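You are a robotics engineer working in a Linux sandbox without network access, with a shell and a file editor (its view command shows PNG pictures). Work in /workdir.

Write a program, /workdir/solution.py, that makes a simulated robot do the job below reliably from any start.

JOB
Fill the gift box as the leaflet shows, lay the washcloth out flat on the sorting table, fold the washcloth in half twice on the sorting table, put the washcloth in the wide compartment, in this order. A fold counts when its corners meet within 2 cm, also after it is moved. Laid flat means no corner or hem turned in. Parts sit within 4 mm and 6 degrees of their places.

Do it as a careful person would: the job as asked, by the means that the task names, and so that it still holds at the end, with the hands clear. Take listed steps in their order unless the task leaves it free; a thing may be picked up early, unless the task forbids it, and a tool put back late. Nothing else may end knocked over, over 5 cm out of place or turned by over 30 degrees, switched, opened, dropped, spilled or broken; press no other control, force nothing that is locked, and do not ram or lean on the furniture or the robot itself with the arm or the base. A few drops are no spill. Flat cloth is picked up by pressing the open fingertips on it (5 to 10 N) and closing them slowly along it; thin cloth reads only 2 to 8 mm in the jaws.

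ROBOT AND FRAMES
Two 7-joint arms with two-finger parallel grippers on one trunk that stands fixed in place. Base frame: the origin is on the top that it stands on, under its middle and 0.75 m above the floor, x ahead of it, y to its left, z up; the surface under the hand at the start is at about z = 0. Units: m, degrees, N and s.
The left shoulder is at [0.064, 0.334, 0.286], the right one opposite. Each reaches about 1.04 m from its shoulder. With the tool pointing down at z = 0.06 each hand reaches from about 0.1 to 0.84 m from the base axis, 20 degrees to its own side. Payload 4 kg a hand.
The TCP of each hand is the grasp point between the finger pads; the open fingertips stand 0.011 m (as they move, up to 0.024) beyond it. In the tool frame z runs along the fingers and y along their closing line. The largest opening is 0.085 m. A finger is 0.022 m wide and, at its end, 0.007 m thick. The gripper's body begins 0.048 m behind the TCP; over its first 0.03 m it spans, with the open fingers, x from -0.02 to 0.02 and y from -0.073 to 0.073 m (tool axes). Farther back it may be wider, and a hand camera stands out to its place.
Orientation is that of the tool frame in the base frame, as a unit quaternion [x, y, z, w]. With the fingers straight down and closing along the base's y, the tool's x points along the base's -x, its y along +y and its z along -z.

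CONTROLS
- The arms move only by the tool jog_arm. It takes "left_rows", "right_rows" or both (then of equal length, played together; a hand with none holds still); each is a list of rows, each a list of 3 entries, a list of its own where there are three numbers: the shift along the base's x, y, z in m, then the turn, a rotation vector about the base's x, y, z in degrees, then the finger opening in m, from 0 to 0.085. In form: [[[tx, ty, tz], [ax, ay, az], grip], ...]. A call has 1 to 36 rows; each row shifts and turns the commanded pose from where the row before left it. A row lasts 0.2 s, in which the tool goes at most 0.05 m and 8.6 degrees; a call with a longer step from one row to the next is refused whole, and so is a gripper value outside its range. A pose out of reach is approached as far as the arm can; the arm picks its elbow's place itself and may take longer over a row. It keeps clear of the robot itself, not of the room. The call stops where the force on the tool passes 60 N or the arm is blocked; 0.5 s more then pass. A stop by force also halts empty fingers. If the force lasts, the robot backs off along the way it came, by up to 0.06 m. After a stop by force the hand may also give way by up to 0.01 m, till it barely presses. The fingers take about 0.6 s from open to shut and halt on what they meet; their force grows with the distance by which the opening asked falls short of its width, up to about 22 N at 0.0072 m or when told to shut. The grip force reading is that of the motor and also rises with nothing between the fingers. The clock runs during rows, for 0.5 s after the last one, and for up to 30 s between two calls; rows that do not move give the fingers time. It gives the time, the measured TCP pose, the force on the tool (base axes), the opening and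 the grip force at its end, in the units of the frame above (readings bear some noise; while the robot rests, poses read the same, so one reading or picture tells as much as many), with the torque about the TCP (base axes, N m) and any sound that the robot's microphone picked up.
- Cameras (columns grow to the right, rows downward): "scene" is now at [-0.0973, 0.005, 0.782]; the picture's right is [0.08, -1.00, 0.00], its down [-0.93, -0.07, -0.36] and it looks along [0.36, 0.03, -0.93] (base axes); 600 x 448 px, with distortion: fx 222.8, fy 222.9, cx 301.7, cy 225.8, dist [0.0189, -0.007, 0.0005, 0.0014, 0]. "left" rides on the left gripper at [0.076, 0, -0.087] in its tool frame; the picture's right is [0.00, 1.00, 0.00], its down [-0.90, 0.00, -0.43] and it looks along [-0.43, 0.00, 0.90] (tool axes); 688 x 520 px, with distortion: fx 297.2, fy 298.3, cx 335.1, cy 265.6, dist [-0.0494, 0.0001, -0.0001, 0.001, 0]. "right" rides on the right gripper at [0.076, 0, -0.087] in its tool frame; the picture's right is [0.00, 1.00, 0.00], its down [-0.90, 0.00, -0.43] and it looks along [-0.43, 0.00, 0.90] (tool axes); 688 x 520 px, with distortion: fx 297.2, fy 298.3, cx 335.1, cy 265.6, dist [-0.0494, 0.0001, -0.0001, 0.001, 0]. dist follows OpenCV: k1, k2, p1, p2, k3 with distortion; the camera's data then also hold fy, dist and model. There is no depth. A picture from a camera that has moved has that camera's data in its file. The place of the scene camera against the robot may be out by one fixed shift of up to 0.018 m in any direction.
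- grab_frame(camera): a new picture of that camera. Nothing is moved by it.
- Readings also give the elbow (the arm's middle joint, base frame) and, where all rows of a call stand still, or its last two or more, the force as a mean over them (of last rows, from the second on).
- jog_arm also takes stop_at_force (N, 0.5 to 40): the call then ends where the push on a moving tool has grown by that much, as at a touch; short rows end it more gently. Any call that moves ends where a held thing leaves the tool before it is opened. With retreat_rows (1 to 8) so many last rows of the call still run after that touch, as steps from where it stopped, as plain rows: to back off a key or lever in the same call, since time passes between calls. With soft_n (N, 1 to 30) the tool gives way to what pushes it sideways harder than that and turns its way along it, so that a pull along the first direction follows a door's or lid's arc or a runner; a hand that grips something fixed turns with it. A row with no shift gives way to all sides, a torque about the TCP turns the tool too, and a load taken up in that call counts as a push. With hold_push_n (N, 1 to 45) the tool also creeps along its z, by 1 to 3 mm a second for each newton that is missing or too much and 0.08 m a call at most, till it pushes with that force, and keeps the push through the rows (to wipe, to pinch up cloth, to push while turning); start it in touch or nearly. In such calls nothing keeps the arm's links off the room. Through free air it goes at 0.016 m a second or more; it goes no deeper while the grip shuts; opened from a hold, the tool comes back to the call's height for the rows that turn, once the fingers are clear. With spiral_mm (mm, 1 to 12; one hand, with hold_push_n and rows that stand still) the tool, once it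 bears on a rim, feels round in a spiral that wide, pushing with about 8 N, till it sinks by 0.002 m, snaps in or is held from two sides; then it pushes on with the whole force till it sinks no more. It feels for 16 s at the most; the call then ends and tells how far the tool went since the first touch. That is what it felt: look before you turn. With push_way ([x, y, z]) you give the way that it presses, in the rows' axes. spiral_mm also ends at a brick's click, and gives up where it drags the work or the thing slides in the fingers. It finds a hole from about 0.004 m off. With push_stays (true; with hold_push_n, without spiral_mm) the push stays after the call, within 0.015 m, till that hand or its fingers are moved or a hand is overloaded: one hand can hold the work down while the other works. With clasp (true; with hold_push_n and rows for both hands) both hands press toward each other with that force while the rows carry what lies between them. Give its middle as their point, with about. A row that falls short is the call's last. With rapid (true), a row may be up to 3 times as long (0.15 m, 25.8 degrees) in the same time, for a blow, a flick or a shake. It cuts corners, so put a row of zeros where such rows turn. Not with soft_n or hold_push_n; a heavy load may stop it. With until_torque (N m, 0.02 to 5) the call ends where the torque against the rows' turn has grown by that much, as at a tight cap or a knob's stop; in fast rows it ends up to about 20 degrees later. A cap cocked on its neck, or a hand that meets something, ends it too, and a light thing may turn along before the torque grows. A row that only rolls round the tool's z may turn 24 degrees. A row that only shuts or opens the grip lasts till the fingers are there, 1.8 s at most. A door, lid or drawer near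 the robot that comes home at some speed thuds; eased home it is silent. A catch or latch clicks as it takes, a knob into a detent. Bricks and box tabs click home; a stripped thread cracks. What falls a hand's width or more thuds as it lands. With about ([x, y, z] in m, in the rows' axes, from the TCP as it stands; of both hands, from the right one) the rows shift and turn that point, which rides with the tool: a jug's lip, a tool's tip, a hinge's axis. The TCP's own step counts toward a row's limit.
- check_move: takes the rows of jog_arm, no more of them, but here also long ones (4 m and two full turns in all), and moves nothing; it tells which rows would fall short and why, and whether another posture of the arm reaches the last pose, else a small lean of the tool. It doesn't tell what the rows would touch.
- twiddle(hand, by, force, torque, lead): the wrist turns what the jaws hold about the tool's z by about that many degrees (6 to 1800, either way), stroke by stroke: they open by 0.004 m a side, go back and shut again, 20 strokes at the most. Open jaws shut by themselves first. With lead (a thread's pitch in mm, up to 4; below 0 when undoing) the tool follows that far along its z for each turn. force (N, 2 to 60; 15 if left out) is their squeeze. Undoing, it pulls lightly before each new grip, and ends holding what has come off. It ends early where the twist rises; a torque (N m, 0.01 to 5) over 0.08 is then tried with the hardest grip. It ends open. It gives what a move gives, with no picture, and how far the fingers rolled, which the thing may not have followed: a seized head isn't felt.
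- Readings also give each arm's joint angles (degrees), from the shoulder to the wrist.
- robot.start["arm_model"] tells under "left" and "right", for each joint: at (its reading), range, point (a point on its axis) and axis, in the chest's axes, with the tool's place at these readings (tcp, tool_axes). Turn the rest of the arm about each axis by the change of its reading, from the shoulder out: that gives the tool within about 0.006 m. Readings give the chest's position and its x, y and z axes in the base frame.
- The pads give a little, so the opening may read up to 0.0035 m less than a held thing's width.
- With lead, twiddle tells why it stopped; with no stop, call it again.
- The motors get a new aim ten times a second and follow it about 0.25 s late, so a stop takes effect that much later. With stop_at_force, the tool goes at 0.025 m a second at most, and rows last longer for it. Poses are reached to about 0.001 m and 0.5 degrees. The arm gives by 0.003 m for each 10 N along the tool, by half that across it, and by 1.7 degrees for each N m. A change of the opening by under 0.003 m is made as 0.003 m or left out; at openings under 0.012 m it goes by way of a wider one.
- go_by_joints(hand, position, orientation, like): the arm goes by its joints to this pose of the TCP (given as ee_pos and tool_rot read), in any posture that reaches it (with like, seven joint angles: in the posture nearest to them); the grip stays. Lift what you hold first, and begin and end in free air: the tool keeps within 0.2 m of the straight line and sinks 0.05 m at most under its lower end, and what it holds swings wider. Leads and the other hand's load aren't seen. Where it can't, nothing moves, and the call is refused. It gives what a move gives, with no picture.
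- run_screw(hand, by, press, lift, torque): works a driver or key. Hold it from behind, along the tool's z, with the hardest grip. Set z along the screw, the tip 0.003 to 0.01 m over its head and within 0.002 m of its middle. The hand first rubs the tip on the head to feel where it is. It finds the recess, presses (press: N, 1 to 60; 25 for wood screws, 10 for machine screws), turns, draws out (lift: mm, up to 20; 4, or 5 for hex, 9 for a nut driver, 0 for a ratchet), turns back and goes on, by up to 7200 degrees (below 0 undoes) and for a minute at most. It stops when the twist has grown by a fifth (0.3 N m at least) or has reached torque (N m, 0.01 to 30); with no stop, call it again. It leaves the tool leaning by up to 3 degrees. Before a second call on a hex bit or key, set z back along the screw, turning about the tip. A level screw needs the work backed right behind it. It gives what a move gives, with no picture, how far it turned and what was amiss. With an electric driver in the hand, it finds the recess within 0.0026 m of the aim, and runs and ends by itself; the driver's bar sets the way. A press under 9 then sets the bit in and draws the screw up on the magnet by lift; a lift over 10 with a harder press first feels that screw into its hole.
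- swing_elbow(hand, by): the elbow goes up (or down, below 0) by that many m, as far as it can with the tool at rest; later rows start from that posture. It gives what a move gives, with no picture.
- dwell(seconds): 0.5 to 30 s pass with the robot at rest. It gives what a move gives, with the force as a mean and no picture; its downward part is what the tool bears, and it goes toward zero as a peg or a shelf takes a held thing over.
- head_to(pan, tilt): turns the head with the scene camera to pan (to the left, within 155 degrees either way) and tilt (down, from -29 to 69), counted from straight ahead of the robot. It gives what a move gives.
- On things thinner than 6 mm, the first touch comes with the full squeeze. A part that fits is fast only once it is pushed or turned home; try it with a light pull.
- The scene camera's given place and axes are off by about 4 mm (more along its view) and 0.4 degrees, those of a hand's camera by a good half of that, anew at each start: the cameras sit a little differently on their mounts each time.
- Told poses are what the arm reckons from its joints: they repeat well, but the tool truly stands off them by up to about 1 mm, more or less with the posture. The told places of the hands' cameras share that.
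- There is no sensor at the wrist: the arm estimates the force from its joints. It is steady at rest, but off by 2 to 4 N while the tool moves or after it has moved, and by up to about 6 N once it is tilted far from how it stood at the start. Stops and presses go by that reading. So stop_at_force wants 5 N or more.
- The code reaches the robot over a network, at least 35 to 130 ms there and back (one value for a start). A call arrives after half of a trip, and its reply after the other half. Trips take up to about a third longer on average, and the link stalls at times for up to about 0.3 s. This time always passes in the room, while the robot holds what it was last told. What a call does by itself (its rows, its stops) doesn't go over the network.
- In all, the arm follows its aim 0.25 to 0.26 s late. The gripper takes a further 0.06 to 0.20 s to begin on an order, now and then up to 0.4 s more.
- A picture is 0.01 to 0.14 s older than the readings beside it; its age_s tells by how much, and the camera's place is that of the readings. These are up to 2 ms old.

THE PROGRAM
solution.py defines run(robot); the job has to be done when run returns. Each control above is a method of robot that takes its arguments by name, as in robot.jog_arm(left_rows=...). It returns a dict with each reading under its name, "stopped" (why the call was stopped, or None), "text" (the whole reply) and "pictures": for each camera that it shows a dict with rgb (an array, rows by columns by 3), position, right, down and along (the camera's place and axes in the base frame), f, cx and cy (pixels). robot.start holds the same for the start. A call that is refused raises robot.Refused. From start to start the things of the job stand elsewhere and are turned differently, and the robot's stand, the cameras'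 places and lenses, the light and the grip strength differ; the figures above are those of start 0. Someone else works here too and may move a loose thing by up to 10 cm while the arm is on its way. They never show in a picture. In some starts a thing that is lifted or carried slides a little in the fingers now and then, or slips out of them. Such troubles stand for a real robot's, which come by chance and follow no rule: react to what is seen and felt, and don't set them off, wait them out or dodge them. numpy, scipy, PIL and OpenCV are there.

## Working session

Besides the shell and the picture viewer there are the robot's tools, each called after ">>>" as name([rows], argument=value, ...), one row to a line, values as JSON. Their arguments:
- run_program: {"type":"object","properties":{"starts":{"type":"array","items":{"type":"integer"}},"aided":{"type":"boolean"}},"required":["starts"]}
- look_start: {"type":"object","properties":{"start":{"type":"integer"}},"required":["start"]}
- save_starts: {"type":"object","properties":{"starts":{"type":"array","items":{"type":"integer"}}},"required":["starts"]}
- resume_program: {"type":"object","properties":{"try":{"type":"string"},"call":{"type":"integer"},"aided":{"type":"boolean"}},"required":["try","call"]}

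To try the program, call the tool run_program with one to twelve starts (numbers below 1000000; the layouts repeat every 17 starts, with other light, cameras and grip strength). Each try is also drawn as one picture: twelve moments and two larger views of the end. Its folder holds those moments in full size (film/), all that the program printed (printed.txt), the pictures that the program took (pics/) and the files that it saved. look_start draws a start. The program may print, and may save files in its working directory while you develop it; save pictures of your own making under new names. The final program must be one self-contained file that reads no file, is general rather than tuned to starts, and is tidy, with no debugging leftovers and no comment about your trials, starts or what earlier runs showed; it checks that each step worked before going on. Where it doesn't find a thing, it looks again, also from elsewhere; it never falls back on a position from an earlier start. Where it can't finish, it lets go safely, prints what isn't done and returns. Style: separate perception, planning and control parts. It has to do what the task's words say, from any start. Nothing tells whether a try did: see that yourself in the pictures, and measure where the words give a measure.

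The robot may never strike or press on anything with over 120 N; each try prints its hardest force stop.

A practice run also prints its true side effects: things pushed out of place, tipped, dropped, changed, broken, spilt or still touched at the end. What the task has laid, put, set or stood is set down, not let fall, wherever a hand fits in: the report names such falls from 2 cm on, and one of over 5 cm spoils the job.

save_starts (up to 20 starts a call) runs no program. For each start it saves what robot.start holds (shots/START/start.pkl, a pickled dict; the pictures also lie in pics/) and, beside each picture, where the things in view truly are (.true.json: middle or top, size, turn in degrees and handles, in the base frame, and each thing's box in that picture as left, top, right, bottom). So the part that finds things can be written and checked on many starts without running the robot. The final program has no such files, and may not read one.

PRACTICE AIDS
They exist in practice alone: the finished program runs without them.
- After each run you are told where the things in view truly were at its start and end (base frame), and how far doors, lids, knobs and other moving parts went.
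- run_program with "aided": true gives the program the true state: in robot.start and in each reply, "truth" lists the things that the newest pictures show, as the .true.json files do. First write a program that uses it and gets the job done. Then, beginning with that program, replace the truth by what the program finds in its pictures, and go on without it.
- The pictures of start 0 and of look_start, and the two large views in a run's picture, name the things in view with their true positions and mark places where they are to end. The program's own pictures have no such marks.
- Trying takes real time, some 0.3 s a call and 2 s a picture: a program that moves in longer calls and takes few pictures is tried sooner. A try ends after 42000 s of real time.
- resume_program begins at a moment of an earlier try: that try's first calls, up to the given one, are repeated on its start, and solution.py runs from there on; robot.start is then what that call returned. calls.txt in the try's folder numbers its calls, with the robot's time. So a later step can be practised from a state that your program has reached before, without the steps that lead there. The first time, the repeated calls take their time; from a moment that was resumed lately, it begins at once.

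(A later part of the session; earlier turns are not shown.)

View /workdir/tmp/a.png

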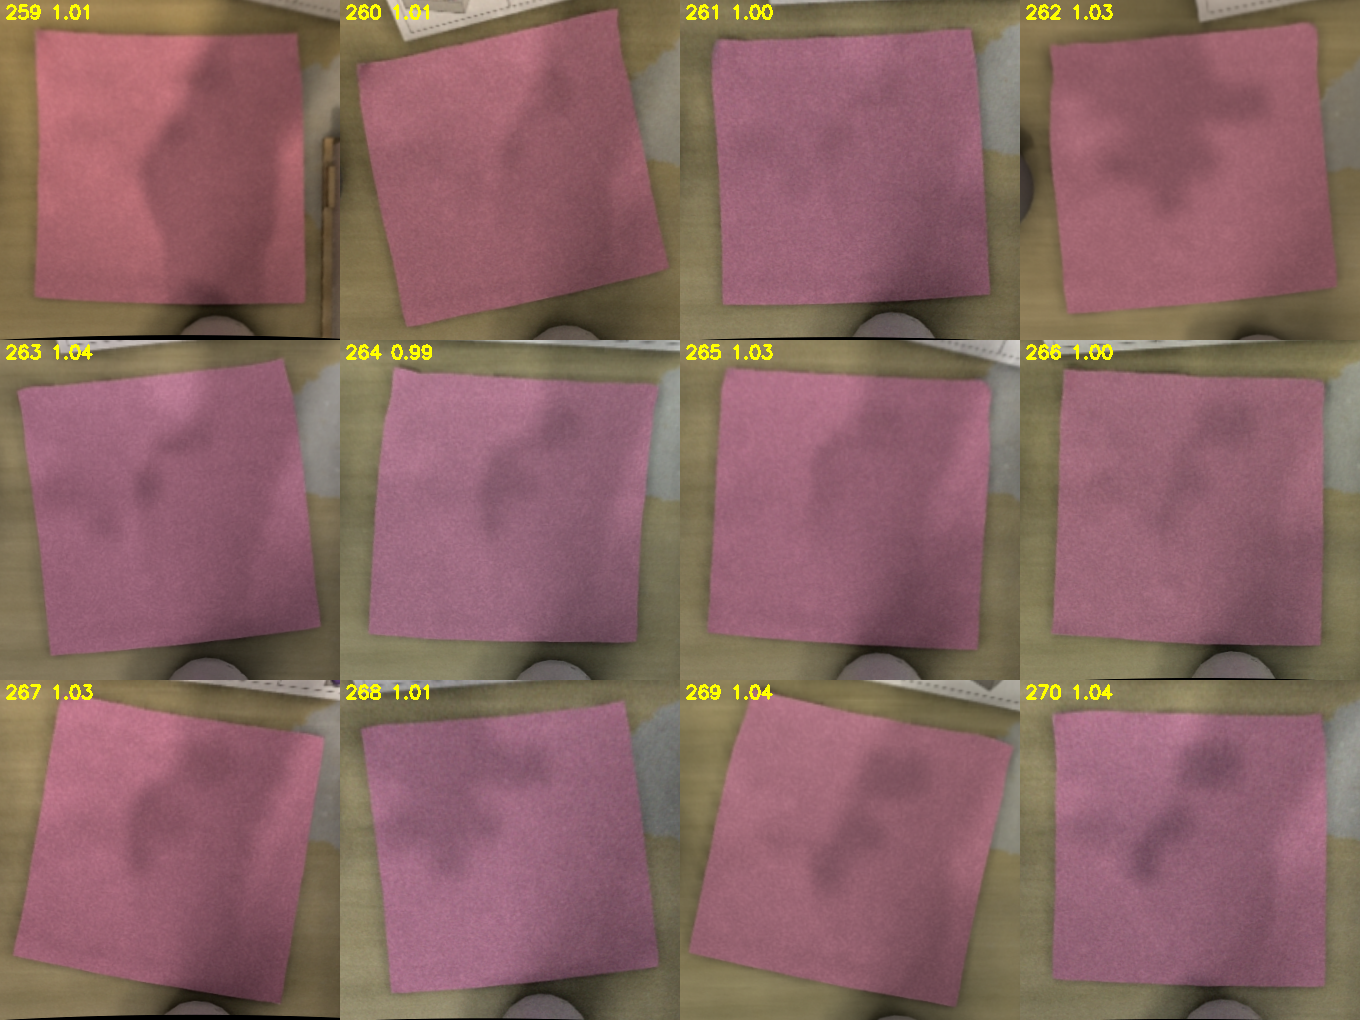

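View /workdir/tmp/b1.png

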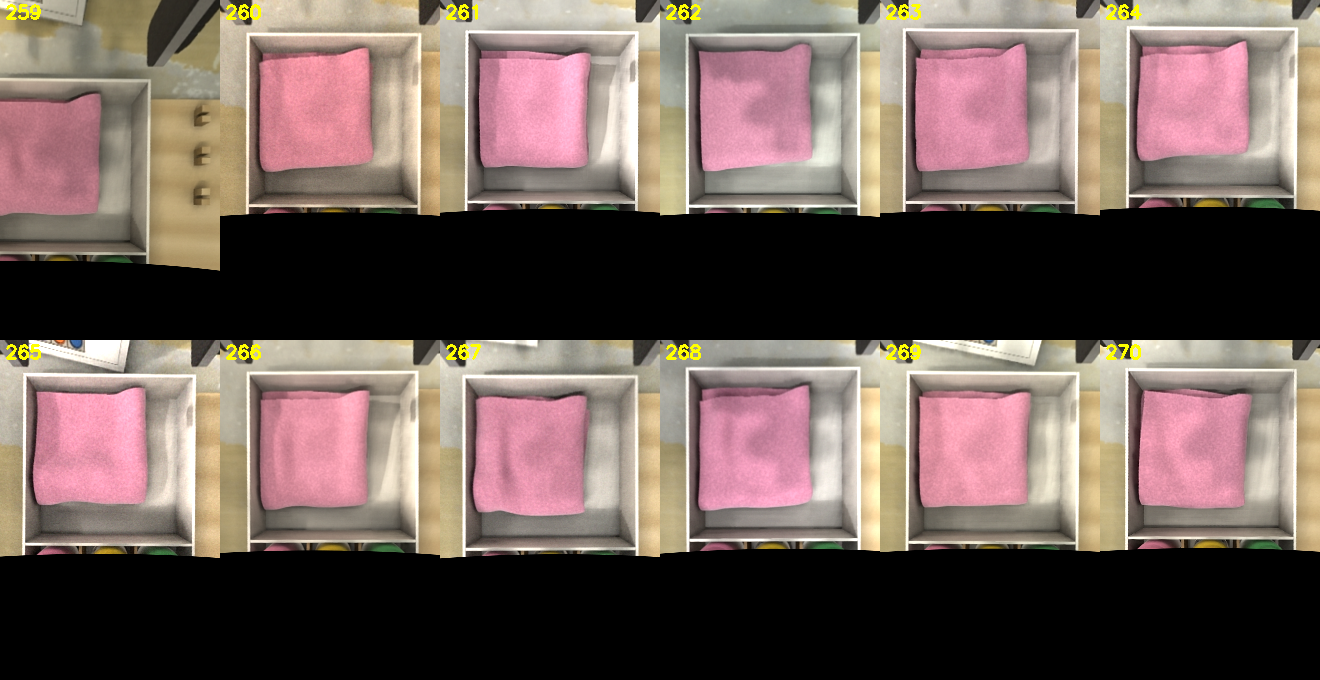

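View /workdir/tmp/b.png

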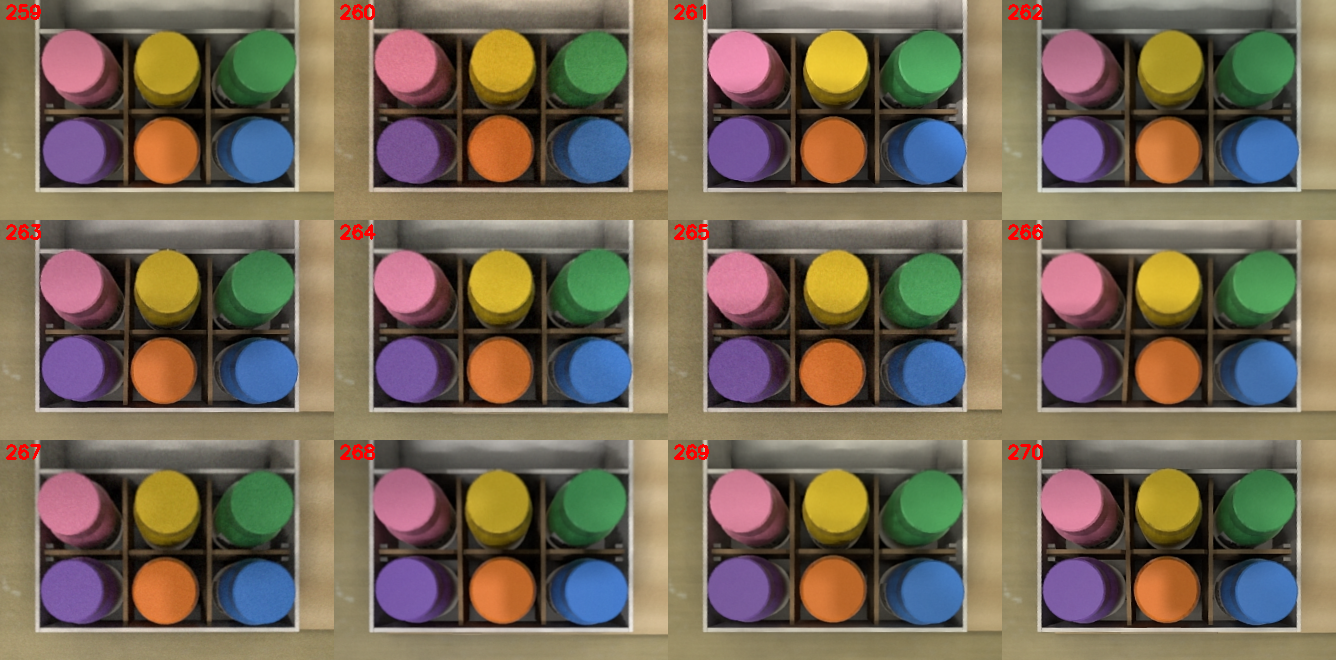

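```bash
cd /workdir && python3 tmp/g159.py; ls tmp/g1*.py; cat src/p_cloth_job.py | sed -n 170,423p
```

```text
247 xy 13.0 3d 24.2 [[1, -11, 13], [0, -8, 18], [0, 0, 27], [3, -13, 37]]
248 xy 10.0 3d 27.7 [[1, -7, 12], [0, 0, 17], [0, -1, 29], [8, -6, 39]]
249 xy 10.2 3d 18.1 [[0, -8, 13], [6, -1, 18], [1, 0, 23], [0, -9, 31]]
250 xy 20.9 3d 23.2 [[0, -8, 13], [5, -1, 14], [19, 0, 16], [1, -10, 26]]
251 xy 13.3 3d 18.5 [[0, -11, 12], [9, -5, 18], [7, 0, 24], [0, -7, 30]]
252 xy 14.9 3d 32.0 [[1, -6, 13], [0, -15, 16], [1, 0, 25], [0, -13, 44]]
253 xy 17.7 3d 29.8 [[1, -1, 13], [1, 0, 18], [0, -2, 25], [0, -18, 38]]
254 xy 17.0 3d 24.0 [[0, -8, 13], [12, 0, 18], [1, 0, 26], [0, -12, 35]]
255 xy 22.7 3d 24.6 [[0, -23, 13], [6, -8, 15], [1, 0, 18], [0, -7, 32]]
256 xy 11.4 3d 19.5 [[1, -9, 13], [6, -2, 13], [1, 0, 16], [0, -11, 29]]
258 xy 13.0 3d 18.2 [[0, -11, 13], [6, -6, 17], [3, 0, 27], [0, -13, 30]]
tmp/g152.py
tmp/g159.py
tmp/g165.py
                     "right": plan_hem_pinch(self.room, "right", right, left.point, self.spread)}
            if all(plans.values()):
                for hand, (pinch, _) in plans.items():
                    self.pinch(hand, pinch)
                squares = {hand: square for hand, (_, square) in plans.items()}
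                slack = plan_stretch(self.spread, squares, SLACK_HEM)
                self.lift({hand: [pose] for hand, pose in slack.items()})
                return squares, span(left.point, right.point) - CLOTH_SIDE + HEM_IN_HAND
        return None

    def lift(self, paths):
        """Raise the cloth in both hands onto `paths` without pulling it taut on the way."""
        ways = {}
        for hand, path in paths.items():
            part_way = self.arms.pose(hand).blend(path[0], 0.3)
            ways[hand] = [part_way.raised(0.15 - part_way.p[2])] + path
        self.arms.carry(ways, step=0.03)
        self.check_held(*HANDS)

    def feel_hem(self, choices):
        """The yaws at which the hem is longest, as a twist shortens it, and its length."""
        arms, felt = self.arms, []

        def slack(squares):
            return {hand: [pose] for hand, pose in plan_stretch(self.spread, squares, SLACK_HEM).items()}

        self.lift(slack(choices[0]))
        for squares in choices:
            arms.move(slack(squares))
            met = arms.probe(plan_stretch(self.spread, squares, HEM_IN_HAND + 0.008), 6.0, step=0.0015)
            self.check_held(*HANDS)
            felt.append((arms.tips_apart() - 0.004 * len(felt), squares))
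            print(" felt %.4f" % arms.tips_apart(), squares, met) #DBG
            arms.move(slack(squares))
            if not met:
                break
        length, squares = max(felt, key=lambda pair: pair[0])
        if length < HEM_IN_HAND - 0.03:
            raise Failed("the hands do not hold the ends of one hem")
        arms.move(slack(squares))
        return squares, length

    def lay_flat(self, squares, length):
        paths = plan_lay(self.room, self.spread, squares, min(length - 0.005, HEM_IN_HAND))
        self.arms.carry({hand: paths[hand][:2] for hand in HANDS}, step=0.025)
        self.arms.wait(0.6)
        self.arms.move({hand: paths[hand][2:] for hand in HANDS}, step=0.022)
        self.check_held(*HANDS)
        self.let_go(*HANDS)

    def make_room(self):
        self.park("right")
        self.find_leaflet()
        poses = plan_nudge(self.room)
        if poses:
            self.travel("left", poses[0])
            self.arms.go("left", poses[1], poses[1].blend(poses[0], 0.4).raised(0.03), step=0.012)
            self.find_leaflet()
        self.lane, self.spread = plan_lane(self.room), plan_spread(self.room)
        self.strip = plan_strip(self.room, self.spread)
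        print("lane", ab(self.lane[0]), self.lane[1], "spread", ab(self.spread.origin), self.spread.yaw + 45) #DBG

    def flatten(self):
        """Returns the flat cloth's frame and the pinches at its far corners."""
        tried, relaid, shifted = [], False, False
        for _ in range(30):
            try:
                self.park("right")
                outline = self.survey("left", self.spread.origin)
                print("survey t", self.arms.reading["t"], "area %.2f" % (outline.area / CLOTH_SIDE ** 2), "flat", flat_corners(outline) is not None, true_cloth()) #DBG
                if self.room.over_box(outline.centre):
                    self.fetch(outline)
                    continue
                flat = flat_corners(outline) is not None
                plan = flat and plan_far_pinches(self.room, outline, self.spread.yaw)
                if plan:
                    return plan
                shifted = flat and not shifted
                if shifted:
                    self.slide(plan_shift(self.room, outline, self.spread))
                    continue
                hem = None if relaid else self.take_free_hem(outline)
                relaid = hem is not None
                self.lay_flat(*(hem or self.feel_hem(self.draw_out_hem(self.first_pinch(outline, tried)))))
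            except Failed as trouble:
                print("Flattening starts over:", trouble)
                self.give_up_hold()
        raise Failed("the washcloth did not come to lie flat")

    def corner_below(self, cameras, expected, within, flaw, z=0.004):
        """The outline and its corner near `expected`, seen by a hand that holds the cloth up."""
        for camera in cameras:
            outline = find_cloth(self.arms.look(camera), self.room, z)
            log_outline(self.arms, camera, outline) #DBG
            corner = outline and outline.corner_near(expected, within, flaw)
            if corner:
                print("   lower", camera, ab(corner.point - expected), true_gap(corner.point)) #DBG
                return outline, corner
        raise Failed("the corner to fold onto is not in sight")

    def approach(self, landings):
        self.arms.move({hand: landing.approach(self.room, hand) for hand, landing in landings.items()},
                       step=0.02)
        self.check_held(*landings)

    def release(self, landings):
        paths = {hand: landing.release(self.room, hand) for hand, landing in landings.items()}
        print("   land", {h: (ab(p[0].tip), np.round(ab(p[0].lean)[:2]).tolist()) for h, p in paths.items()}) #DBG
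        self.arms.move({hand: path[:1] for hand, path in paths.items()}, step=0.012)
        with suppress(Stopped):
            self.arms.move({hand: path[1:] for hand, path in paths.items()})

    def fold_first(self, cloth, plans):
        """Both hands take the far hem, draw the cloth away from the robot and fold it toward it."""
        note_order(cloth) #DBG
        strip = self.strip
        for hand, (pinch, _) in plans.items():
            self.pinch(hand, pinch)
        squares = {hand: square for hand, (_, square) in plans.items()}
        self.arms.move(plan_draw_back(self.room, cloth, strip, squares), step=0.02)
        self.check_held(*HANDS)
        lower = {hand: self.corner_below((hand, OTHER[hand]), strip.at(side * CLOTH_SIDE / 2, 0),
                                         0.06, 2)[1].point for hand, side in SIDE.items()}
        self.approach(first_fold_landings(lower, strip))
        for hand in HANDS:
            with suppress(Failed):
                lower[hand] = self.corner_below((hand,), lower[hand], 0.02, 1)[1].point
        self.release(first_fold_landings(lower, strip))

    def slide(self, poses):
        """Shift the cloth over the table under the left hand's open fingers."""
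        self.travel("left", poses[0].raised(0.03))
        if not self.arms.probe({"left": poses[0].raised(-0.005)}):
            raise Failed("the fingers did not meet the table")
        self.arms.press("left", poses, force=6.0)
        self.let_go("left", opening=poses[0].grip)

    def fold_second(self):
        """The left hand takes the end near the box, draws the cloth on and folds it back."""
        for _ in range(3):
            outline = self.check_fold(self.strip.at(0, 0.065), ONE_FOLD, (0.286, 0.145))
            strip, far = far_end(outline, self.strip.yaw)
            plan = plan_second_fold(self.room, far, strip.yaw)
            if plan:
                break
            self.slide(plan_slide(self.room, strip, far))
        else:
            raise Failed("the cloth stays too near the box")
        self.pinch("left", plan[0], corner=False)
        self.arms.go("left", *plan[1], step=0.02)
        self.check_held("left")
        outline, corner = self.corner_below(("left",), strip.at(-0.036, CLOTH_SIDE / 4), 0.05, 2, ONE_FOLD)
        landings = {"left": second_fold_landing(outline.along(corner, END_FROM_FOLD + 0.0025), strip.yaw)}
        self.approach(landings)
        self.release(landings)

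    def check_fold(self, target, z, most):
        """The folded cloth's outline. Corners that miss each other make it longer or wider."""
        self.park("right")
        outline = self.survey("left", target, 0.26, z)
        _, sides = cloth_frame(outline, self.strip.yaw)
        print("  FOLD rect", np.round(sides, 4), "area %.4f" % outline.area, gaps()) #DBG
        if (sides > most).any() or outline.area < 0.73 * np.prod(most):
            raise Failed("the corners do not meet")
        return outline

    def check_corners(self, hand, outline, yaw, z, most):
        """Look straight down on the pad's corners and on the end of each of its folds."""
        middle, sides = cloth_frame(outline, yaw)
        pad, views = middle.moved((*(-sides / 2), z)), []
        yaws = [yaw + turn for turn in (180, 90, 270)]
        for u, v in ((-0.005, 0.012), (sides[0], 0.024), (0.035, sides[1])):
            views.append(self.look_at(hand, pad.at(u, v), 0.165, yaws))
            yaws = [self.arms.pose(hand).yaw]
        gap = corner_gap(views, pad, sides, self.room.over_box(middle.origin))
        C = pad.to_local(true_corners())[DBG.get("order") or [0, 1, 2, 3]] * 1e3; pickle.dump((pad.origin, pad.yaw, sides, C, hand), open("g%03d.pkl" % DBG["n"], "wb")) #DBG
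        print("  GAP", hand, "%.0f true %.0f" % (gap * 1e3, np.linalg.norm((C[:, None] - C)[..., :2], axis=2).max()), (DBG["gap"] * 1e3).round(1), "u", C[:, 0].round(), "v", C[:, 1].round()) #DBG
        if gap > most:
            raise Failed("the corners do not meet")

    def view_compartment(self):
        box = self.room.box
        yaws = [box.yaw + turn for turn in (90, 180, 270)]
        view = self.look_at("right", box.at(0, WIDE_MIDDLE), 0.25, yaws)
        self.follow_box(view)
        return view

    def pad_in_box(self):
        """The pad's outline in the wide compartment; one that is not square has come apart."""
        box = self.room.box
        outline = find_cloth(self.view_compartment(), self.room, BOX_FLOOR + 0.014)
        log_outline(self.arms, "right", outline) #DBG
        if outline is None or not self.room.over_box(outline.centre):
            raise Failed("the cloth is not in the wide compartment")
        sides = cloth_frame(outline, box.yaw)[1]
        print("  INBOX", gaps(), np.round(self.room.box.to_local(true_corners()).mean(0), 3).tolist(), np.round(corner_stack(outline, self.room.box), 3), np.round(sides, 3), "area %.4f" % outline.area) #DBG
        if sides.min() < 0.122 or sides.max() > 0.163:
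            raise Failed("the folds have come apart")
        return outline

    def stow(self, outline):
        arms = self.arms
        self.park("left")
        self.view_compartment()
        pinch, poses, release = plan_stow(self.room, *cloth_frame(outline, self.strip.yaw + 90))
        self.pinch("right", pinch, corner=False, z=TWO_FOLDS)
        arms.go("right", *poses[:3], step=0.02)
        self.check_held("right")
        arms.go("right", *poses[3:-4], step=0.02)
        arms.go("right", *poses[-4:], step=0.012)
        self.check_held("right")
        arms.go("right", *release)

    def tuck(self, most):
        """The walls bring the corners together again that have drawn apart on the way, up to `most`."""
        outline, box = self.pad_in_box(), self.room.box
        if corner_notch(outline, box.yaw - 90) > most:
            raise Failed("an inner corner has curled back")
        (above, down, home, off), pat = plan_tuck(self.room, corner_stack(outline, box))
        self.travel("right", above)
        self.arms.go("right", down, step=0.012)
        self.arms.go("right", home, home, step=0.006)
        self.arms.go("right", off, step=0.012)
        self.arms.go("right", pat[0], *pat, step=0.012)

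    def fetch(self, outline):
        """Take a cloth that has not come to lie as it should out of the box again."""
        pinch, poses = plan_fetch(self.room, outline.centre, self.spread)
        self.park("left")
        self.travel("right", pinch.pose(pinch.opening, 0.1))
        self.gather("right", pinch)
        self.arms.go("right", *poses, step=0.03)
        self.let_go("right")

    def pack(self):
        """The first rounds keep a reserve for what the pictures cannot tell of the corners' gap."""
        self.make_room()
        for gap in (0.0175, 0.018, 0.019, 0.02, 0.02, 0.02, 0.02, 0.02):
            cloth, plans = self.flatten()
            try:
                self.fold_first(cloth, plans)
                self.fold_second()
                outline = self.check_fold(self.strip.at(0.035, 0.065), TWO_FOLDS, (0.15, 0.145))
                self.check_corners("left", outline, self.strip.yaw, TWO_FOLDS, gap + 0.001)
                self.stow(outline)
                self.tuck(gap - 0.004)
                return self.check_corners("right", self.pad_in_box(), self.room.box.yaw - 90,
                                          BOX_FLOOR + TWO_FOLDS - 0.002, gap)
            except Failed as trouble:
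                print("Folding starts over:", trouble)
                self.give_up_hold()
        raise Failed("the washcloth is not folded and packed")
```

```bash
cd /workdir && sed -n 150,372p src/k_cloth_plan.py
```

```text
        return any(abs(square_yaw(hand, pinch, hem, spread) - spread.yaw - turn) < 1
                   for turn in wanted)

    pinch = plan_pinch(room, hand, corner.point, corner.inward, suits)
    return pinch and (pinch, square_yaw(hand, pinch, hem, spread))


def plan_set_down(room, hand, tip, square, turn, lean):
    """Pose that sets a held corner down, turned from the `square` yaw by as much of `turn` as fits."""
    for most in (15, 40):
        for share in (1.0, 0.6, 1.4, 1.8, 0.2):
            pose = plan_pose(room, hand, tip, square + turn * share, lean, (0.0, 0.018), 0.003, most)
            if pose is not None:
                return pose
    raise Failed("no room to set the cloth down")


def plan_stretch(spread, squares, width):
    """Poses in which the hands hold one hem `width` long, with the cloth hanging free."""
    return {hand: Pose.from_tip(spread.at(SIDE[hand] * width / 2 + 0.015, 0.05, 0.29),
                                squares[hand] - 20 * SIDE[hand], unit(spread.yaw - 90) * 5)
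            for hand in HANDS}


def plan_lay(room, spread, squares, width):
    """Paths on which both hands hang the cloth by one hem and lay it down on `spread`."""
    hanging = CLOTH_SIDE - 0.02
    marks = [(0.09, 0.04), (0.0, 0.03), (0.0, 0.012), (0.045, -0.03), (0.09, -0.073),
             (0.135, -0.118), (0.18, -0.163), (0.215, -0.2)]
    paths = {}
    for hand, side in SIDE.items():
        def tip(along, z):
            return spread.at(side * width / 2, along - CLOTH_SIDE / 2, z)
        end = plan_set_down(room, hand, tip(hanging + 0.003, 0.008), squares[hand], -45 * side,
                            np.zeros(3))
        yaws = np.interp([along for along, _ in marks], (0.1, hanging),
                         (squares[hand] - 20 * side, end.yaw))
        paths[hand] = plan_way(room, hand, [(tip(along, hanging + above), yaw)
                                            for (along, above), yaw in zip(marks, yaws)]) + [end]
    return paths


def plan_far_pinches(room, outline, near_yaw):
    """Frame of the flat cloth and, for each hand, a far corner's pinch and square yaw; or None."""
    cloth, half = cloth_frame(outline, near_yaw)[0], CLOTH_SIDE / 2
    far = {hand: outline.corner_near(cloth.at(side * half, half), 0.04) for hand, side in SIDE.items()}
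    if None in far.values():
        return None
    plans = {hand: plan_hem_pinch(room, hand, far[hand], far[OTHER[hand]].point, cloth, False)
             for hand in HANDS}
    return (cloth, plans) if all(plans.values()) else None


def plan_shift(room, outline, spread):
    """Poses, one to a row, that slide the flat cloth till its far hem is well within `spread`."""
    cloth = cloth_frame(outline, spread.yaw)[0]
    shift = spread.at(0, CLOTH_SIDE / 2 - 0.008) - cloth.at(0, CLOTH_SIDE / 2)
    end = plan_pose(room, "left", spread.at(0, -0.055), spread.yaw + 270, grips=(0.08,))
    if end is None:
        raise Failed("no room to slide the cloth")
    return [end.opened(0.08).shifted(-shift * share) for share in np.linspace(1, 0, 6)]


def plan_draw_back(room, cloth, strip, squares):
    """Paths that lift the far hem, draw the cloth onto `strip` and bring the hem half way back."""
    hem, turn = strip.to_local(cloth.at(0, CLOTH_SIDE / 2))[1], strip.yaw - cloth.yaw
    marks = [(cloth, 0.016, CLOTH_SIDE / 2 - 0.017, 0.03, 0.0, -35),
             (strip, 0.012, hem - 0.012, 0.055, turn, -25),
             (strip, 0.008, 0.172, 0.14, turn, 5),
             (strip, 0.008, 0.11, 0.125, turn, 20)]
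    return {hand: plan_way(room, hand, [
        (frame.at(side * (HEM_IN_HAND - slack) / 2, v, z), squares[hand] + turned + side * twist)
        for frame, slack, v, z, turned, twist in marks]) for hand, side in SIDE.items()}


@dataclass
class Landing:
    """Where a held rim is to be set down: the pinch to undo there, and the way it comes from."""
    pinch: Pinch
    z: float
    back: float

    def beside(self, room, hand, marks):
        tip = self.pinch.pose(0.0, self.z).tip
        return plan_way(room, hand, [(tip + unit(self.back) * along + UP * above, self.pinch.yaw)
                                     for along, above in marks], most=25)

    def approach(self, room, hand):
        return self.beside(room, hand, ((0.05, 0.065), (0.012, 0.03), (0.004, 0.015)))

    def release(self, room, hand):
        """Down, open and away; the inner finger stays put meanwhile, so that it drags nothing."""
        openings = (0.0, 0.012, 0.022, 0.03, 0.03)
        clear = plan_pose(room, hand, self.pinch.pose(0.0, self.z).tip, self.pinch.yaw,
                          grips=(0.0, openings[-1]), margin=0.004, most=25)
        if clear is None:
            raise Failed("no room to set the fold down")
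        poses = [replace(self.pinch, lean=clear.lean).pose(opening, self.z) for opening in openings]
        away = self.beside(room, hand, ((0.03, 0.08),))[0].opened(openings[-1])
        return poses + [poses[-1].raised(0.02), away]


def first_fold_landings(lower, strip):
    """Both far corners go onto the near ones in `lower`, a little toward the second fold's end.

    The layer that ends up inside the second fold takes a shorter way round than the outer one.
    A cloth that has swung off `strip` is held deeper by one hand, which shifts its corners.
    """
    hem = Frame(at_height((lower["left"] + lower["right"]) / 2, 0),
                bearing(lower["right"] - lower["left"]))
    swing = np.clip(strip.to_local(hem.origin)[0], -0.03, 0.03)
    ahead, skew = 0.011 + 0.2 * swing, 0.25 * swing - 0.004
    return {hand: Landing(Pinch(hem.at(side * (CLOTH_SIDE / 2 + 0.004) - ahead, 0.001 - skew * side),
                                hem.yaw + 90 + 45 * side, hem.yaw + 180 + 45 * side, np.zeros(3)),
                          0.02, hem.yaw + 75) for hand, side in SIDE.items()}


def second_fold_landing(point, yaw):
    return Landing(Pinch(at_height(point, 0), yaw, yaw + 90, np.zeros(3), 0.04), 0.026, yaw)


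def end_pinch(point, yaw, lean=10):
    """The pinch that takes both layers at the end of a cloth folded once along `yaw`."""
    return Pinch(point, yaw + 180, yaw + 90, unit(yaw + 180) * lean, 0.034, 0.045)


def plan_second_fold(room, point, yaw):
    """The pinch at the end near the box, and the poses that draw the cloth on and turn it back;
    None if the box is in the hand's way."""
    for lean in (10, 7):
        pinch = end_pinch(point, yaw, lean)
        if room.clearance(pinch.pose(pinch.opening, 0.003)) > 0.002:
            marks = [(at_height(point + unit(yaw) * along, z), pinch.yaw)
                     for along, z in ((-0.031, 0.05), (0.009, 0.135), (-0.046, 0.125))]
            return pinch, plan_way(room, "left", marks, pinch.lean)
    return None


def plan_slide(room, strip, point):
    """Poses, one to a row, that slide the cloth away from the box till its end at `point` is free."""
    for length in np.arange(0.015, 0.061, 0.005):
        if plan_second_fold(room, point - unit(strip.yaw) * (length - 0.006), strip.yaw):
            start = plan_pose(room, "left", strip.at(length - 0.075, 0), strip.yaw + 180, grips=(0.06,))
            if start:
                return [start.opened(0.06).shifted(-unit(strip.yaw) * along)
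                        for along in np.linspace(0, length, 6)]
    raise Failed("no room to take the end of the cloth")


def plan_strip(room, spread):
    """Where the cloth should lie after its first fold, so that the hand gets at both its ends."""
    best, half = None, CLOTH_SIDE / 2
    rim = [(u, v, 0.01) for u in np.linspace(-half, half, 7) for v in (0, 0.04, 0.09, half + 0.005)]
    for u, v in itertools.product(np.arange(-0.06, 0.031, 0.004), np.arange(-0.04, 0.011, 0.005)):
        strip = Frame(spread.at(u, v), spread.yaw)
        pinch = end_pinch(strip.at(half + 0.003, half / 2), strip.yaw, 7)
        set_down = [Pose.from_tip(strip.at(along - half, aside, z), strip.yaw + 135, grip=0.03)
                    for along, aside, z in ((0.005, 0.02, 0.02), (0.018, 0.07, 0.085))]
        rooms = [room.distance(strip.to_base(rim)).min() - 0.004,
                 room.clearance(pinch.pose(pinch.opening, 0.003)) + 0.022, room.clearance(*set_down)]
        score = min(*rooms, 0.025) + 0.2 * np.minimum(rooms, 0.04).sum() - 0.02 * abs(u)
        if best is None or score > best[0]:
            best = score, strip
    print("  strip", ab(best[1].origin)) #DBG
    return best[1]


# The fingertips' way into the box, as u in the box's frame and height. It is so low that all four
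# corners catch on the rim: one that went in ahead of the others would curl under.
OVER_THE_RIM = ((-0.135, 0.145), (-0.09, 0.142), (-0.06, 0.136), (-0.045, 0.12), (-0.01, 0.09),
                (0.013, 0.05), (0.024, 0.027), (0.034, 0.022))


def plan_stow(room, pad, sides):
    """The pinch that takes all four layers at the first fold, toward which the u of `pad` points,
    and the poses that lift the pad, draw it taut over the box's rim and let go of it."""
    box, turn = room.box, wrap(room.box.yaw - pad.yaw)

    def way(pinch, aside):
        start, lean, v = pinch.pose(0.0).tip, unit(box.yaw) * -12, WIDE_MIDDLE + aside - 0.005
        marks = [(start + UP * z, pinch.yaw, pinch.lean) for z in (0.05, 0.11, 0.17)]
        marks += [(box.at(u, v, z), pinch.yaw + turn, lean) for u, z in OVER_THE_RIM]
        poses = [plan_pose(room, "right", *mark, margin=-1) for mark in marks]
        return poses if all(poses) else None

    for aside in (0.025, 0.035, 0.01):
        pinch = plan_pinch(room, "right", pad.at(sides[0] / 2, aside), pad.yaw + 180,
                           lambda pinch: way(pinch, aside), 12, (0,), depth=0.039, opening=0.053, height=0.05)
        if pinch:
            poses = way(pinch, aside)
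            end = poses[-1]
            undo = Pinch(end.tip + unit(box.yaw) * pinch.depth, box.yaw + 180, end.yaw, end.lean, pinch.depth)
            release = [undo.pose(opening, end.tip[2] + 0.1 * opening) for opening in (0.02, 0.028, 0.028)]
            return pinch, poses, release + [release[-1].raised(0.03), release[-1].raised(0.09)]
    raise Failed("the folded cloth is out of reach")


def plan_tuck(room, stack):
    """Poses that press on the pad and slide its corners, now at `stack`, into the box's corner,
    and poses that then pat them down."""
    def at(corner, inset, z, grip):
        tip = box.at(corner[0] + inset[0], corner[1] - inset[1], BOX_FLOOR + z)
        return wound("right", Pose.from_tip(tip, box.yaw + 180, lean, grip))

    box, home = room.box, (BOX_HALF - BOX_WALL + 0.001) * (-1, 1)
    for size in range(0, 13, 2):
        lean = unit(box.yaw + 180) * size
        if in_reach("right", at(home, (0.028, 0.05), 0.011, 0.03)):
            break
    slide = [(stack, 0.06), (stack, 0.013), (home, 0.013), (home, 0.045)]
    return ([at(corner, (0.047, 0.05), z, 0.03) for corner, z in slide],
            [at(home, (0.028, 0.026), z, 0.0) for z in (0.055, 0.011, 0.03, 0.09)])


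def plan_fetch(room, point, spread):
    """Poses that gather up the cloth at `point` in the wide compartment and carry it to the table."""
    box = room.box
    u, v, _ = np.clip(box.to_local(point), (-0.025, WIDE_MIDDLE - 0.04, 0), (0.025, WIDE_MIDDLE + 0.04, 0))
    pinch = Pinch(box.at(u + 0.03, v), box.yaw + 180, box.yaw + 90, np.zeros(3), 0.06, 0.06, 0.06)
    marks = [box.at(u, v, 0.32), spread.at(0.03, 0.03, 0.32), spread.at(0.0, 0.03, 0.05)]
    return pinch, plan_way(room, "right", [(tip, box.yaw + 135) for tip in marks])
```

```bash
cd /workdir && cat tmp/w159.py; cat tmp/rej.py; grep -n "def corner_gap" -B45 -A45 src/h_cloth_seen.py
```

```text
exec(open('/workdir/dev/data.py').read())
exec(open('tmp/g159.py').read().split('S=.5')[0])
import json
def pic(f):
    p=json.load(open(f[:-4]+'.json')); p['rgb']=cv2.imread(f)[:,:,::-1].copy(); return p
ims=[]
for s in C:
    fs=sorted(glob.glob('runs/159_start%d/pics/*right.png'%s),key=lambda f:int(os.path.basename(f).split('_')[0]))
    box=Frame(np.array([0.258,-0.419,0] if s==258 else [0.328,-0.419,0]),-45)
    fit=fit_box([View(pic(f)) for f in fs[1:5]],box,mount_free=True)
    V=[View(pic(f)).remounted(fit.mount) for f in fs[-5:]]
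    room=Room(); room.box=fit_box(V[1:2],fit.frame).frame
    o0=find_cloth(V[0],room,BOX_FLOOR+0.014); s0=cloth_frame(o0,room.box.yaw-90)[1]
    outline=find_cloth(V[1],room,BOX_FLOOR+0.014)
    middle,sides=cloth_frame(outline,room.box.yaw-90); pad=middle.moved((*(-sides/2),BOX_FLOOR+TWO_FOLDS-0.002))
    gap=corner_gap(V[2:],pad,sides,True); c=np.array(C[s]); c=pad.to_local(c[np.argsort(c[:,2])])*1e3
    builtins.print(s,'%.1f'%(gap*1e3),(DBG['gap']*1e3).round(1).tolist(),'true u',c[:,0].round().tolist(),'v',c[:,1].round().tolist(),'sides',(s0*1e3).round().tolist(),(sides*1e3).round().tolist(), 'stack',(corner_stack(o0,room.box)*1e3).round().tolist())
    if s in (250,255,254,249):
        col=[]
        for v in (V[0],V[1],V[2]):
            g=Grid(room.box,(-0.095,0.095),(-0.04,0.15),0.00055); im=v.sample(v.rgb,g.points(0.026))[::-1,:,::-1]; col.append(cv2.convertScaleAbs(im,alpha=140/np.median(im.max(2))))
        ims.append(np.vstack(col))
cv2.imwrite('tmp/a.png',np.hstack(ims))
exec(open('/workdir/dev/data.py').read())
import json,re
def pic(f):
    p=json.load(open(f[:-4]+'.json')); p['rgb']=cv2.imread(f)[:,:,::-1].copy(); return p
T=[]
for d in sorted(glob.glob('runs/%s_*/pics'%sys.argv[1])):
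    al=sorted(glob.glob(d+'/*.png'),key=lambda f:int(os.path.basename(f).split('_')[0]))
    fs={h:[f for f in al if f.endswith(h+'.png')] for h in HANDS}
    W=[View(pic(f)) for f in fs['right'][1:5]]
    fit=fit_box(W,spot_box(W[0],(0.38,-0.5)).frame,mount_free=True); room=Room(); room.box=fit.frame
    l=next(filter(None,(fit_box([View(pic(f))],fit.frame,NO_PLAY,True) for f in fs['left'][2:6])))
    for h,m,z in (('left',l.mount,TWO_FOLDS),('right',fit.mount,BOX_FLOOR+TWO_FOLDS-0.002)):
        Z=np.array([json.load(open(f[:-4]+'.json'))['position'][2] for f in fs[h]])
        for k in range(len(Z)-3):
            if Z[k]>0.22 and (abs(Z[k+1:k+4]-z-0.16)<0.014).all():
                V=[View(pic(f)).remounted(m) for f in fs[h][k:k+4]]
                o=find_cloth(V[0],room,z if h=='left' else BOX_FLOOR+0.014)
                if o is None or not 0.014<o.area<0.023 or room.over_box(o.centre)!=(h=='right'): continue
                middle,sides=cloth_frame(o,-45 if h=='left' else -135); pad=middle.moved((*(-sides/2),z))
                if span(V[1].position,pad.origin)>0.09: continue
                g=corner_gap(V[1:],pad,sides,h=='right')*1e3
                builtins.print(d[-8:-5],h,fs[h][k].split('/')[-1][:4],'%.0f'%g,(DBG['gap']*1e3).round().astype(int).tolist(),'<<<'*int(g>17.5))
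                if g>17.5:
                    G=Grid(pad,(-0.02,0.08),(-0.02,0.08),0.0005); im=V[1].sample(V[1].rgb,G.points(0))[::-1,:,::-1]
                    im=cv2.convertScaleAbs(im,alpha=170/np.median(im.max(2))); cv2.putText(im,'%s %s %.0f'%(d[-8:-5],h[0],g),(90,20),0,0.5,(0,255,255),1); T.append(im)
T+=[T[0]*0]*(-len(T)%6); cv2.imwrite('tmp/a.png',np.vstack([np.hstack(T[i:i+6]) for i in range(0,len(T),6)]))
132-    """Frame and sides of the rectangle around the cloth, with its u near `near_yaw`."""
133-    frame, sides = outline.rectangle()
134-    yaw = near_yaw + wrap(frame.yaw - near_yaw, 90)
135-    return Frame(frame.origin, yaw), sides if abs(wrap(yaw - frame.yaw, 180)) < 45 else sides[::-1]
136-
137-
138-def far_end(outline, near_yaw):
139-    """Frame of a cloth folded once, and the middle of its end that faces the box.
140-
141-    Both are measured from the fold, whose corners are crisp even where the layers are not flush.
142-    """
143-    frame, sides = cloth_frame(outline, near_yaw)
144-    corners = [outline.corner_near(frame.to_base([*(sides * [side, 1] / 2), 0]), 0.03) for side in (-1, 1)]
145-    if None in corners:
146-        raise Failed("the folded cloth has no square corners")
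147-    return (Frame(frame.origin, bearing(corners[1].point - corners[0].point)),
148-            outline.along(corners[1], -END_FROM_FOLD))
149-
150-
151-def corner_stack(outline, box):
152-    """Where the four corners of the pad lie in the box: away from the divider, toward the robot."""
153-    local = box.to_local(outline.points)[:, :2] * (1, -1)
154-    near = np.linalg.norm(local - local[local.sum(1).argmin()], axis=1) < 0.035
155-    return (local[near].min(0) + (0.009, 0.005)) * (1, -1)
156-
157-
158-def corner_notch(outline, near_yaw):
159-    """How far the pad's rim falls short of a full corner where the four corners lie."""
160-    local = cloth_frame(outline, near_yaw)[0].to_local(outline.points)[:, :2]
161-    near = local[np.linalg.norm(local - local[local.sum(1).argmin()], axis=1) < 0.04]
162-    return near.sum(1).min() - near.min(0).sum()
163-
164-
165-def pad_border(view, frame):
166-    """How far along the u of `frame` the pad reaches, and how far its top layer does."""
167-    grid = Grid(frame, (-0.032, 0.022), (-0.01, 0.01), 0.0005)
168-    points = grid.points(0.0)
169-    beyond = view.sample(view.magenta, points) < PINK
170-    light = view.sample(view.log_rgb[..., 0], points)
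171-    shaded = np.maximum.accumulate(ndimage.maximum_filter1d(light, 11, axis=1), axis=1) - light > 0.3
172-    DBG["border"] = light #DBG
173-    return [np.median(np.where(past.any(1), grid.u[past.argmax(1)], grid.u[-1]))
174-            for past in (beyond, beyond | shaded)]
175-
176-
177:def corner_gap(views, pad, sides, boxed):
178-    """How far the pad's four corners lie apart, by views from above them and above each fold's end.
179-
180-    The u of `pad` runs from the corners to the second fold, its v to the first. Layers that
181-    meet in a fold share the cloth's side, so the folds tell where the hidden corners are:
182-    against the box's wall, a fold that stands out has drawn an inner corner back twice as far.
183-    """
184-    u, v = sides
185-    layers, top = (-reach for reach in pad_border(views[0], pad.moved((0, 0.024, 0), 180)))
186-    flank = -pad_border(views[0], pad.moved((0.028, 0, 0), -90))[0]
187-    second = u + pad_border(views[1], pad.moved((u, flank + 0.015, 0)))[0]
188-    first = v + pad_border(views[2], pad.moved((0.035, v, 0), 90))[0]
189-    bottom = 2 * (second - PAD_SIDE) - top
190-    DBG["gap"] = np.array([layers, top, bottom, second, flank, first]) #DBG
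191-    overhang = max(0.0, first - flank - PAD_SIDE + boxed * PAD_SQUEEZE)
192-    stagger = max(top, bottom + boxed * BOTTOM_LAG) - min(layers, bottom)
193-    return max(math.hypot(stagger, 1.2 * overhang), boxed * math.hypot(stagger / 2, 2 * overhang))
194-
195-
196-def free_hems(outline):
197-    """Pairs of crisp corners, in anticlockwise order, with a whole straight hem between them."""
198-    crisp = [corner for corner in outline.corners if corner.flaw < 1]
199-    pairs = []
200-    for a, b in zip(crisp, crisp[1:] + crisp[:1]):
201-        length = span(a.point, b.point)
202-        along_rim = (b.index - a.index) % len(outline.points) * outline.SPACING
203-        if abs(length - CLOTH_SIDE) < 0.025 and along_rim < 1.12 * length:
204-            pairs.append((a, b))
205-    return pairs
206-
207-
```

```bash
cd /workdir && sed -e 's/159/165/g; s/s==258/s==259/; s/(250,255,254,249)/(262,268,263,270)/' tmp/w159.py > tmp/w165.py && python3 tmp/w165.py && cp tmp/a.png tmp/a165.png && python3 tmp/w159.py; cmp solution.py tmp/final_F.py && echo same
```

```text
259 7.8 [6.0, 13.0, 9.3, 142.1, 10.5, 135.7] true u [11.0, 7.0, 7.0, 12.0] v [11.0, 19.0, 16.0, 11.0] sides [139.0, 143.0] [142.0, 139.0] stack [-58.0, 123.0]
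260 17.4 [1.0, 16.5, 5.1, 141.8, 10.5, 143.0] true u [6.0, 2.0, 2.0, 17.0] v [14.0, 16.0, 15.0, 13.0] sides [144.0, 139.0] [141.0, 142.0] stack [-53.0, 116.0]
261 14.0 [2.0, 15.2, 6.8, 142.0, 7.0, 136.8] true u [6.0, 4.0, 4.0, 17.0] v [9.0, 8.0, 8.0, 8.0] sides [142.0, 136.0] [141.0, 137.0] stack [-56.0, 129.0]
262 17.1 [10.0, 13.5, 22.6, 149.0, 6.5, 131.6] true u [17.0, 34.0, 15.0, 13.0] v [11.0, 8.0, 8.0, 9.0] sides [144.0, 140.0] [149.0, 136.0] stack [-61.0, 112.0]
263 15.9 [2.5, 18.0, 13.9, 147.0, 13.0, 137.8] true u [16.0, 6.0, 3.0, 17.0] v [15.0, 18.0, 18.0, 15.0] sides [147.0, 138.0] [145.0, 141.0] stack [-59.0, 122.0]
264 17.1 [1.0, 15.5, -1.6, 138.0, 14.5, 140.9] true u [5.0, 6.0, 2.0, 17.0] v [17.0, 23.0, 17.0, 15.0] sides [137.0, 141.0] [138.0, 143.0] stack [-60.0, 120.0]
265 4.5 [7.0, 9.0, 5.7, 138.3, 14.5, 140.1] true u [19.0, 19.0, 13.0, 8.0] v [17.0, 17.0, 17.0, 18.0] sides [136.0, 140.0] [140.0, 142.0] stack [-62.0, 114.0]
266 17.1 [1.5, 14.5, 14.1, 145.3, 5.5, 132.7] true u [10.0, 3.0, 4.0, 16.0] v [6.0, 8.0, 6.0, 6.0] sides [144.0, 134.0] [143.0, 134.0] stack [-51.0, 124.0]
267 14.0 [2.7, 11.5, 6.6, 140.0, 9.5, 142.1] true u [10.0, 3.0, 3.0, 11.0] v [13.0, 20.0, 12.0, 12.0] sides [145.0, 137.0] [143.0, 141.0] stack [-51.0, 127.0]
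268 16.9 [1.5, 18.0, 13.0, 146.5, 12.2, 141.1] true u [16.0, 12.0, 4.0, 21.0] v [13.0, 12.0, 12.0, 12.0] sides [147.0, 139.0] [146.0, 140.0] stack [-51.0, 122.0]
269 14.3 [1.5, 15.0, 5.7, 141.3, 5.5, 135.5] true u [6.0, 4.0, 6.0, 16.0] v [8.0, 10.0, 8.0, 9.0] sides [141.0, 135.0] [140.0, 135.0] stack [-58.0, 125.0]
270 17.5 [2.5, 12.0, 15.0, 144.5, 7.5, 137.0] true u [18.0, 5.0, 6.0, 13.0] v [9.0, 12.0, 9.0, 15.0] sides [147.0, 137.0] [144.0, 140.0] stack [-58.0, 132.0]
247 17.2 [2.0, 17.5, 14.6, 147.0, 4.5, 132.0] true u [15.0, 13.0, 5.0, 17.0] v [6.0, 5.0, 5.0, 8.0] sides [148.0, 139.0] [147.0, 135.0] stack [-65.0, 125.0]
248 17.4 [1.0, 12.0, 13.3, 143.6, 6.5, 136.2] true u [13.0, 6.0, 7.0, 12.0] v [10.0, 8.0, 9.0, 16.0] sides [145.0, 139.0] [143.0, 137.0] stack [-62.0, 122.0]
249 14.3 [0.5, 10.0, 9.6, 140.8, 7.5, 137.2] true u [9.0, 3.0, 2.0, 11.0] v [11.0, 17.0, 12.0, 11.0] sides [144.0, 139.0] [141.0, 137.0] stack [-49.0, 124.0]
250 16.5 [1.0, 12.0, 12.4, 143.2, 6.5, 136.2] true u [9.0, 3.0, 2.0, 11.0] v [9.0, 14.0, 28.0, 9.0] sides [144.0, 138.0] [141.0, 138.0] stack [-62.0, 126.0]
251 15.8 [3.0, 12.0, 14.1, 144.1, 9.0, 136.8] true u [15.0, 9.0, 4.0, 11.0] v [11.0, 20.0, 18.0, 11.0] sides [148.0, 141.0] [143.0, 142.0] stack [-60.0, 126.0]
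252 15.8 [4.7, 20.5, 9.8, 146.1, 11.5, 138.0] true u [14.0, 23.0, 8.0, 22.0] v [15.0, 14.0, 15.0, 14.0] sides [148.0, 139.0] [146.0, 140.0] stack [-67.0, 115.0]
253 13.8 [4.0, 17.2, 6.1, 142.7, 14.0, 143.2] true u [6.0, 4.0, 6.0, 22.0] v [17.0, 17.0, 16.0, 15.0] sides [144.0, 139.0] [141.0, 143.0] stack [-57.0, 117.0]
254 14.7 [5.0, 17.2, 13.5, 146.4, 9.0, 140.7] true u [13.0, 5.0, 5.0, 17.0] v [10.0, 23.0, 11.0, 10.0] sides [152.0, 135.0] [145.0, 141.0] stack [-33.0, 130.0]
255 21.7 [9.0, 17.5, 26.2, 152.8, 7.0, 133.8] true u [34.0, 19.0, 11.0, 18.0] v [8.0, 13.0, 9.0, 8.0] sides [144.0, 143.0] [154.0, 136.0] stack [-62.0, 118.0]
256 14.6 [1.0, 12.0, 10.4, 142.2, 12.0, 141.6] true u [13.0, 6.0, 3.0, 15.0] v [14.0, 20.0, 15.0, 13.0] sides [149.0, 143.0] [142.0, 140.0] stack [-34.0, 129.0]
258 13.0 [1.0, 14.0, 8.5, 142.3, 9.5, 136.1] true u [13.0, 8.0, 2.0, 14.0] v [11.0, 17.0, 14.0, 11.0] sides [145.0, 140.0] [142.0, 140.0] stack [-56.0, 127.0]
same/workdir/tmp/w165.py:21: RuntimeWarning: divide by zero encountered in scalar divide
  g=Grid(room.box,(-0.095,0.095),(-0.04,0.15),0.00055); im=v.sample(v.rgb,g.points(0.026))[::-1,:,::-1]; col.append(cv2.convertScaleAbs(im,alpha=140/np.median(im.max(2))))
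/workdir/tmp/w159.py:21: RuntimeWarning: divide by zero encountered in scalar divide
  g=Grid(room.box,(-0.095,0.095),(-0.04,0.15),0.00055); im=v.sample(v.rgb,g.points(0.026))[::-1,:,::-1]; col.append(cv2.convertScaleAbs(im,alpha=140/np.median(im.max(2))))
```

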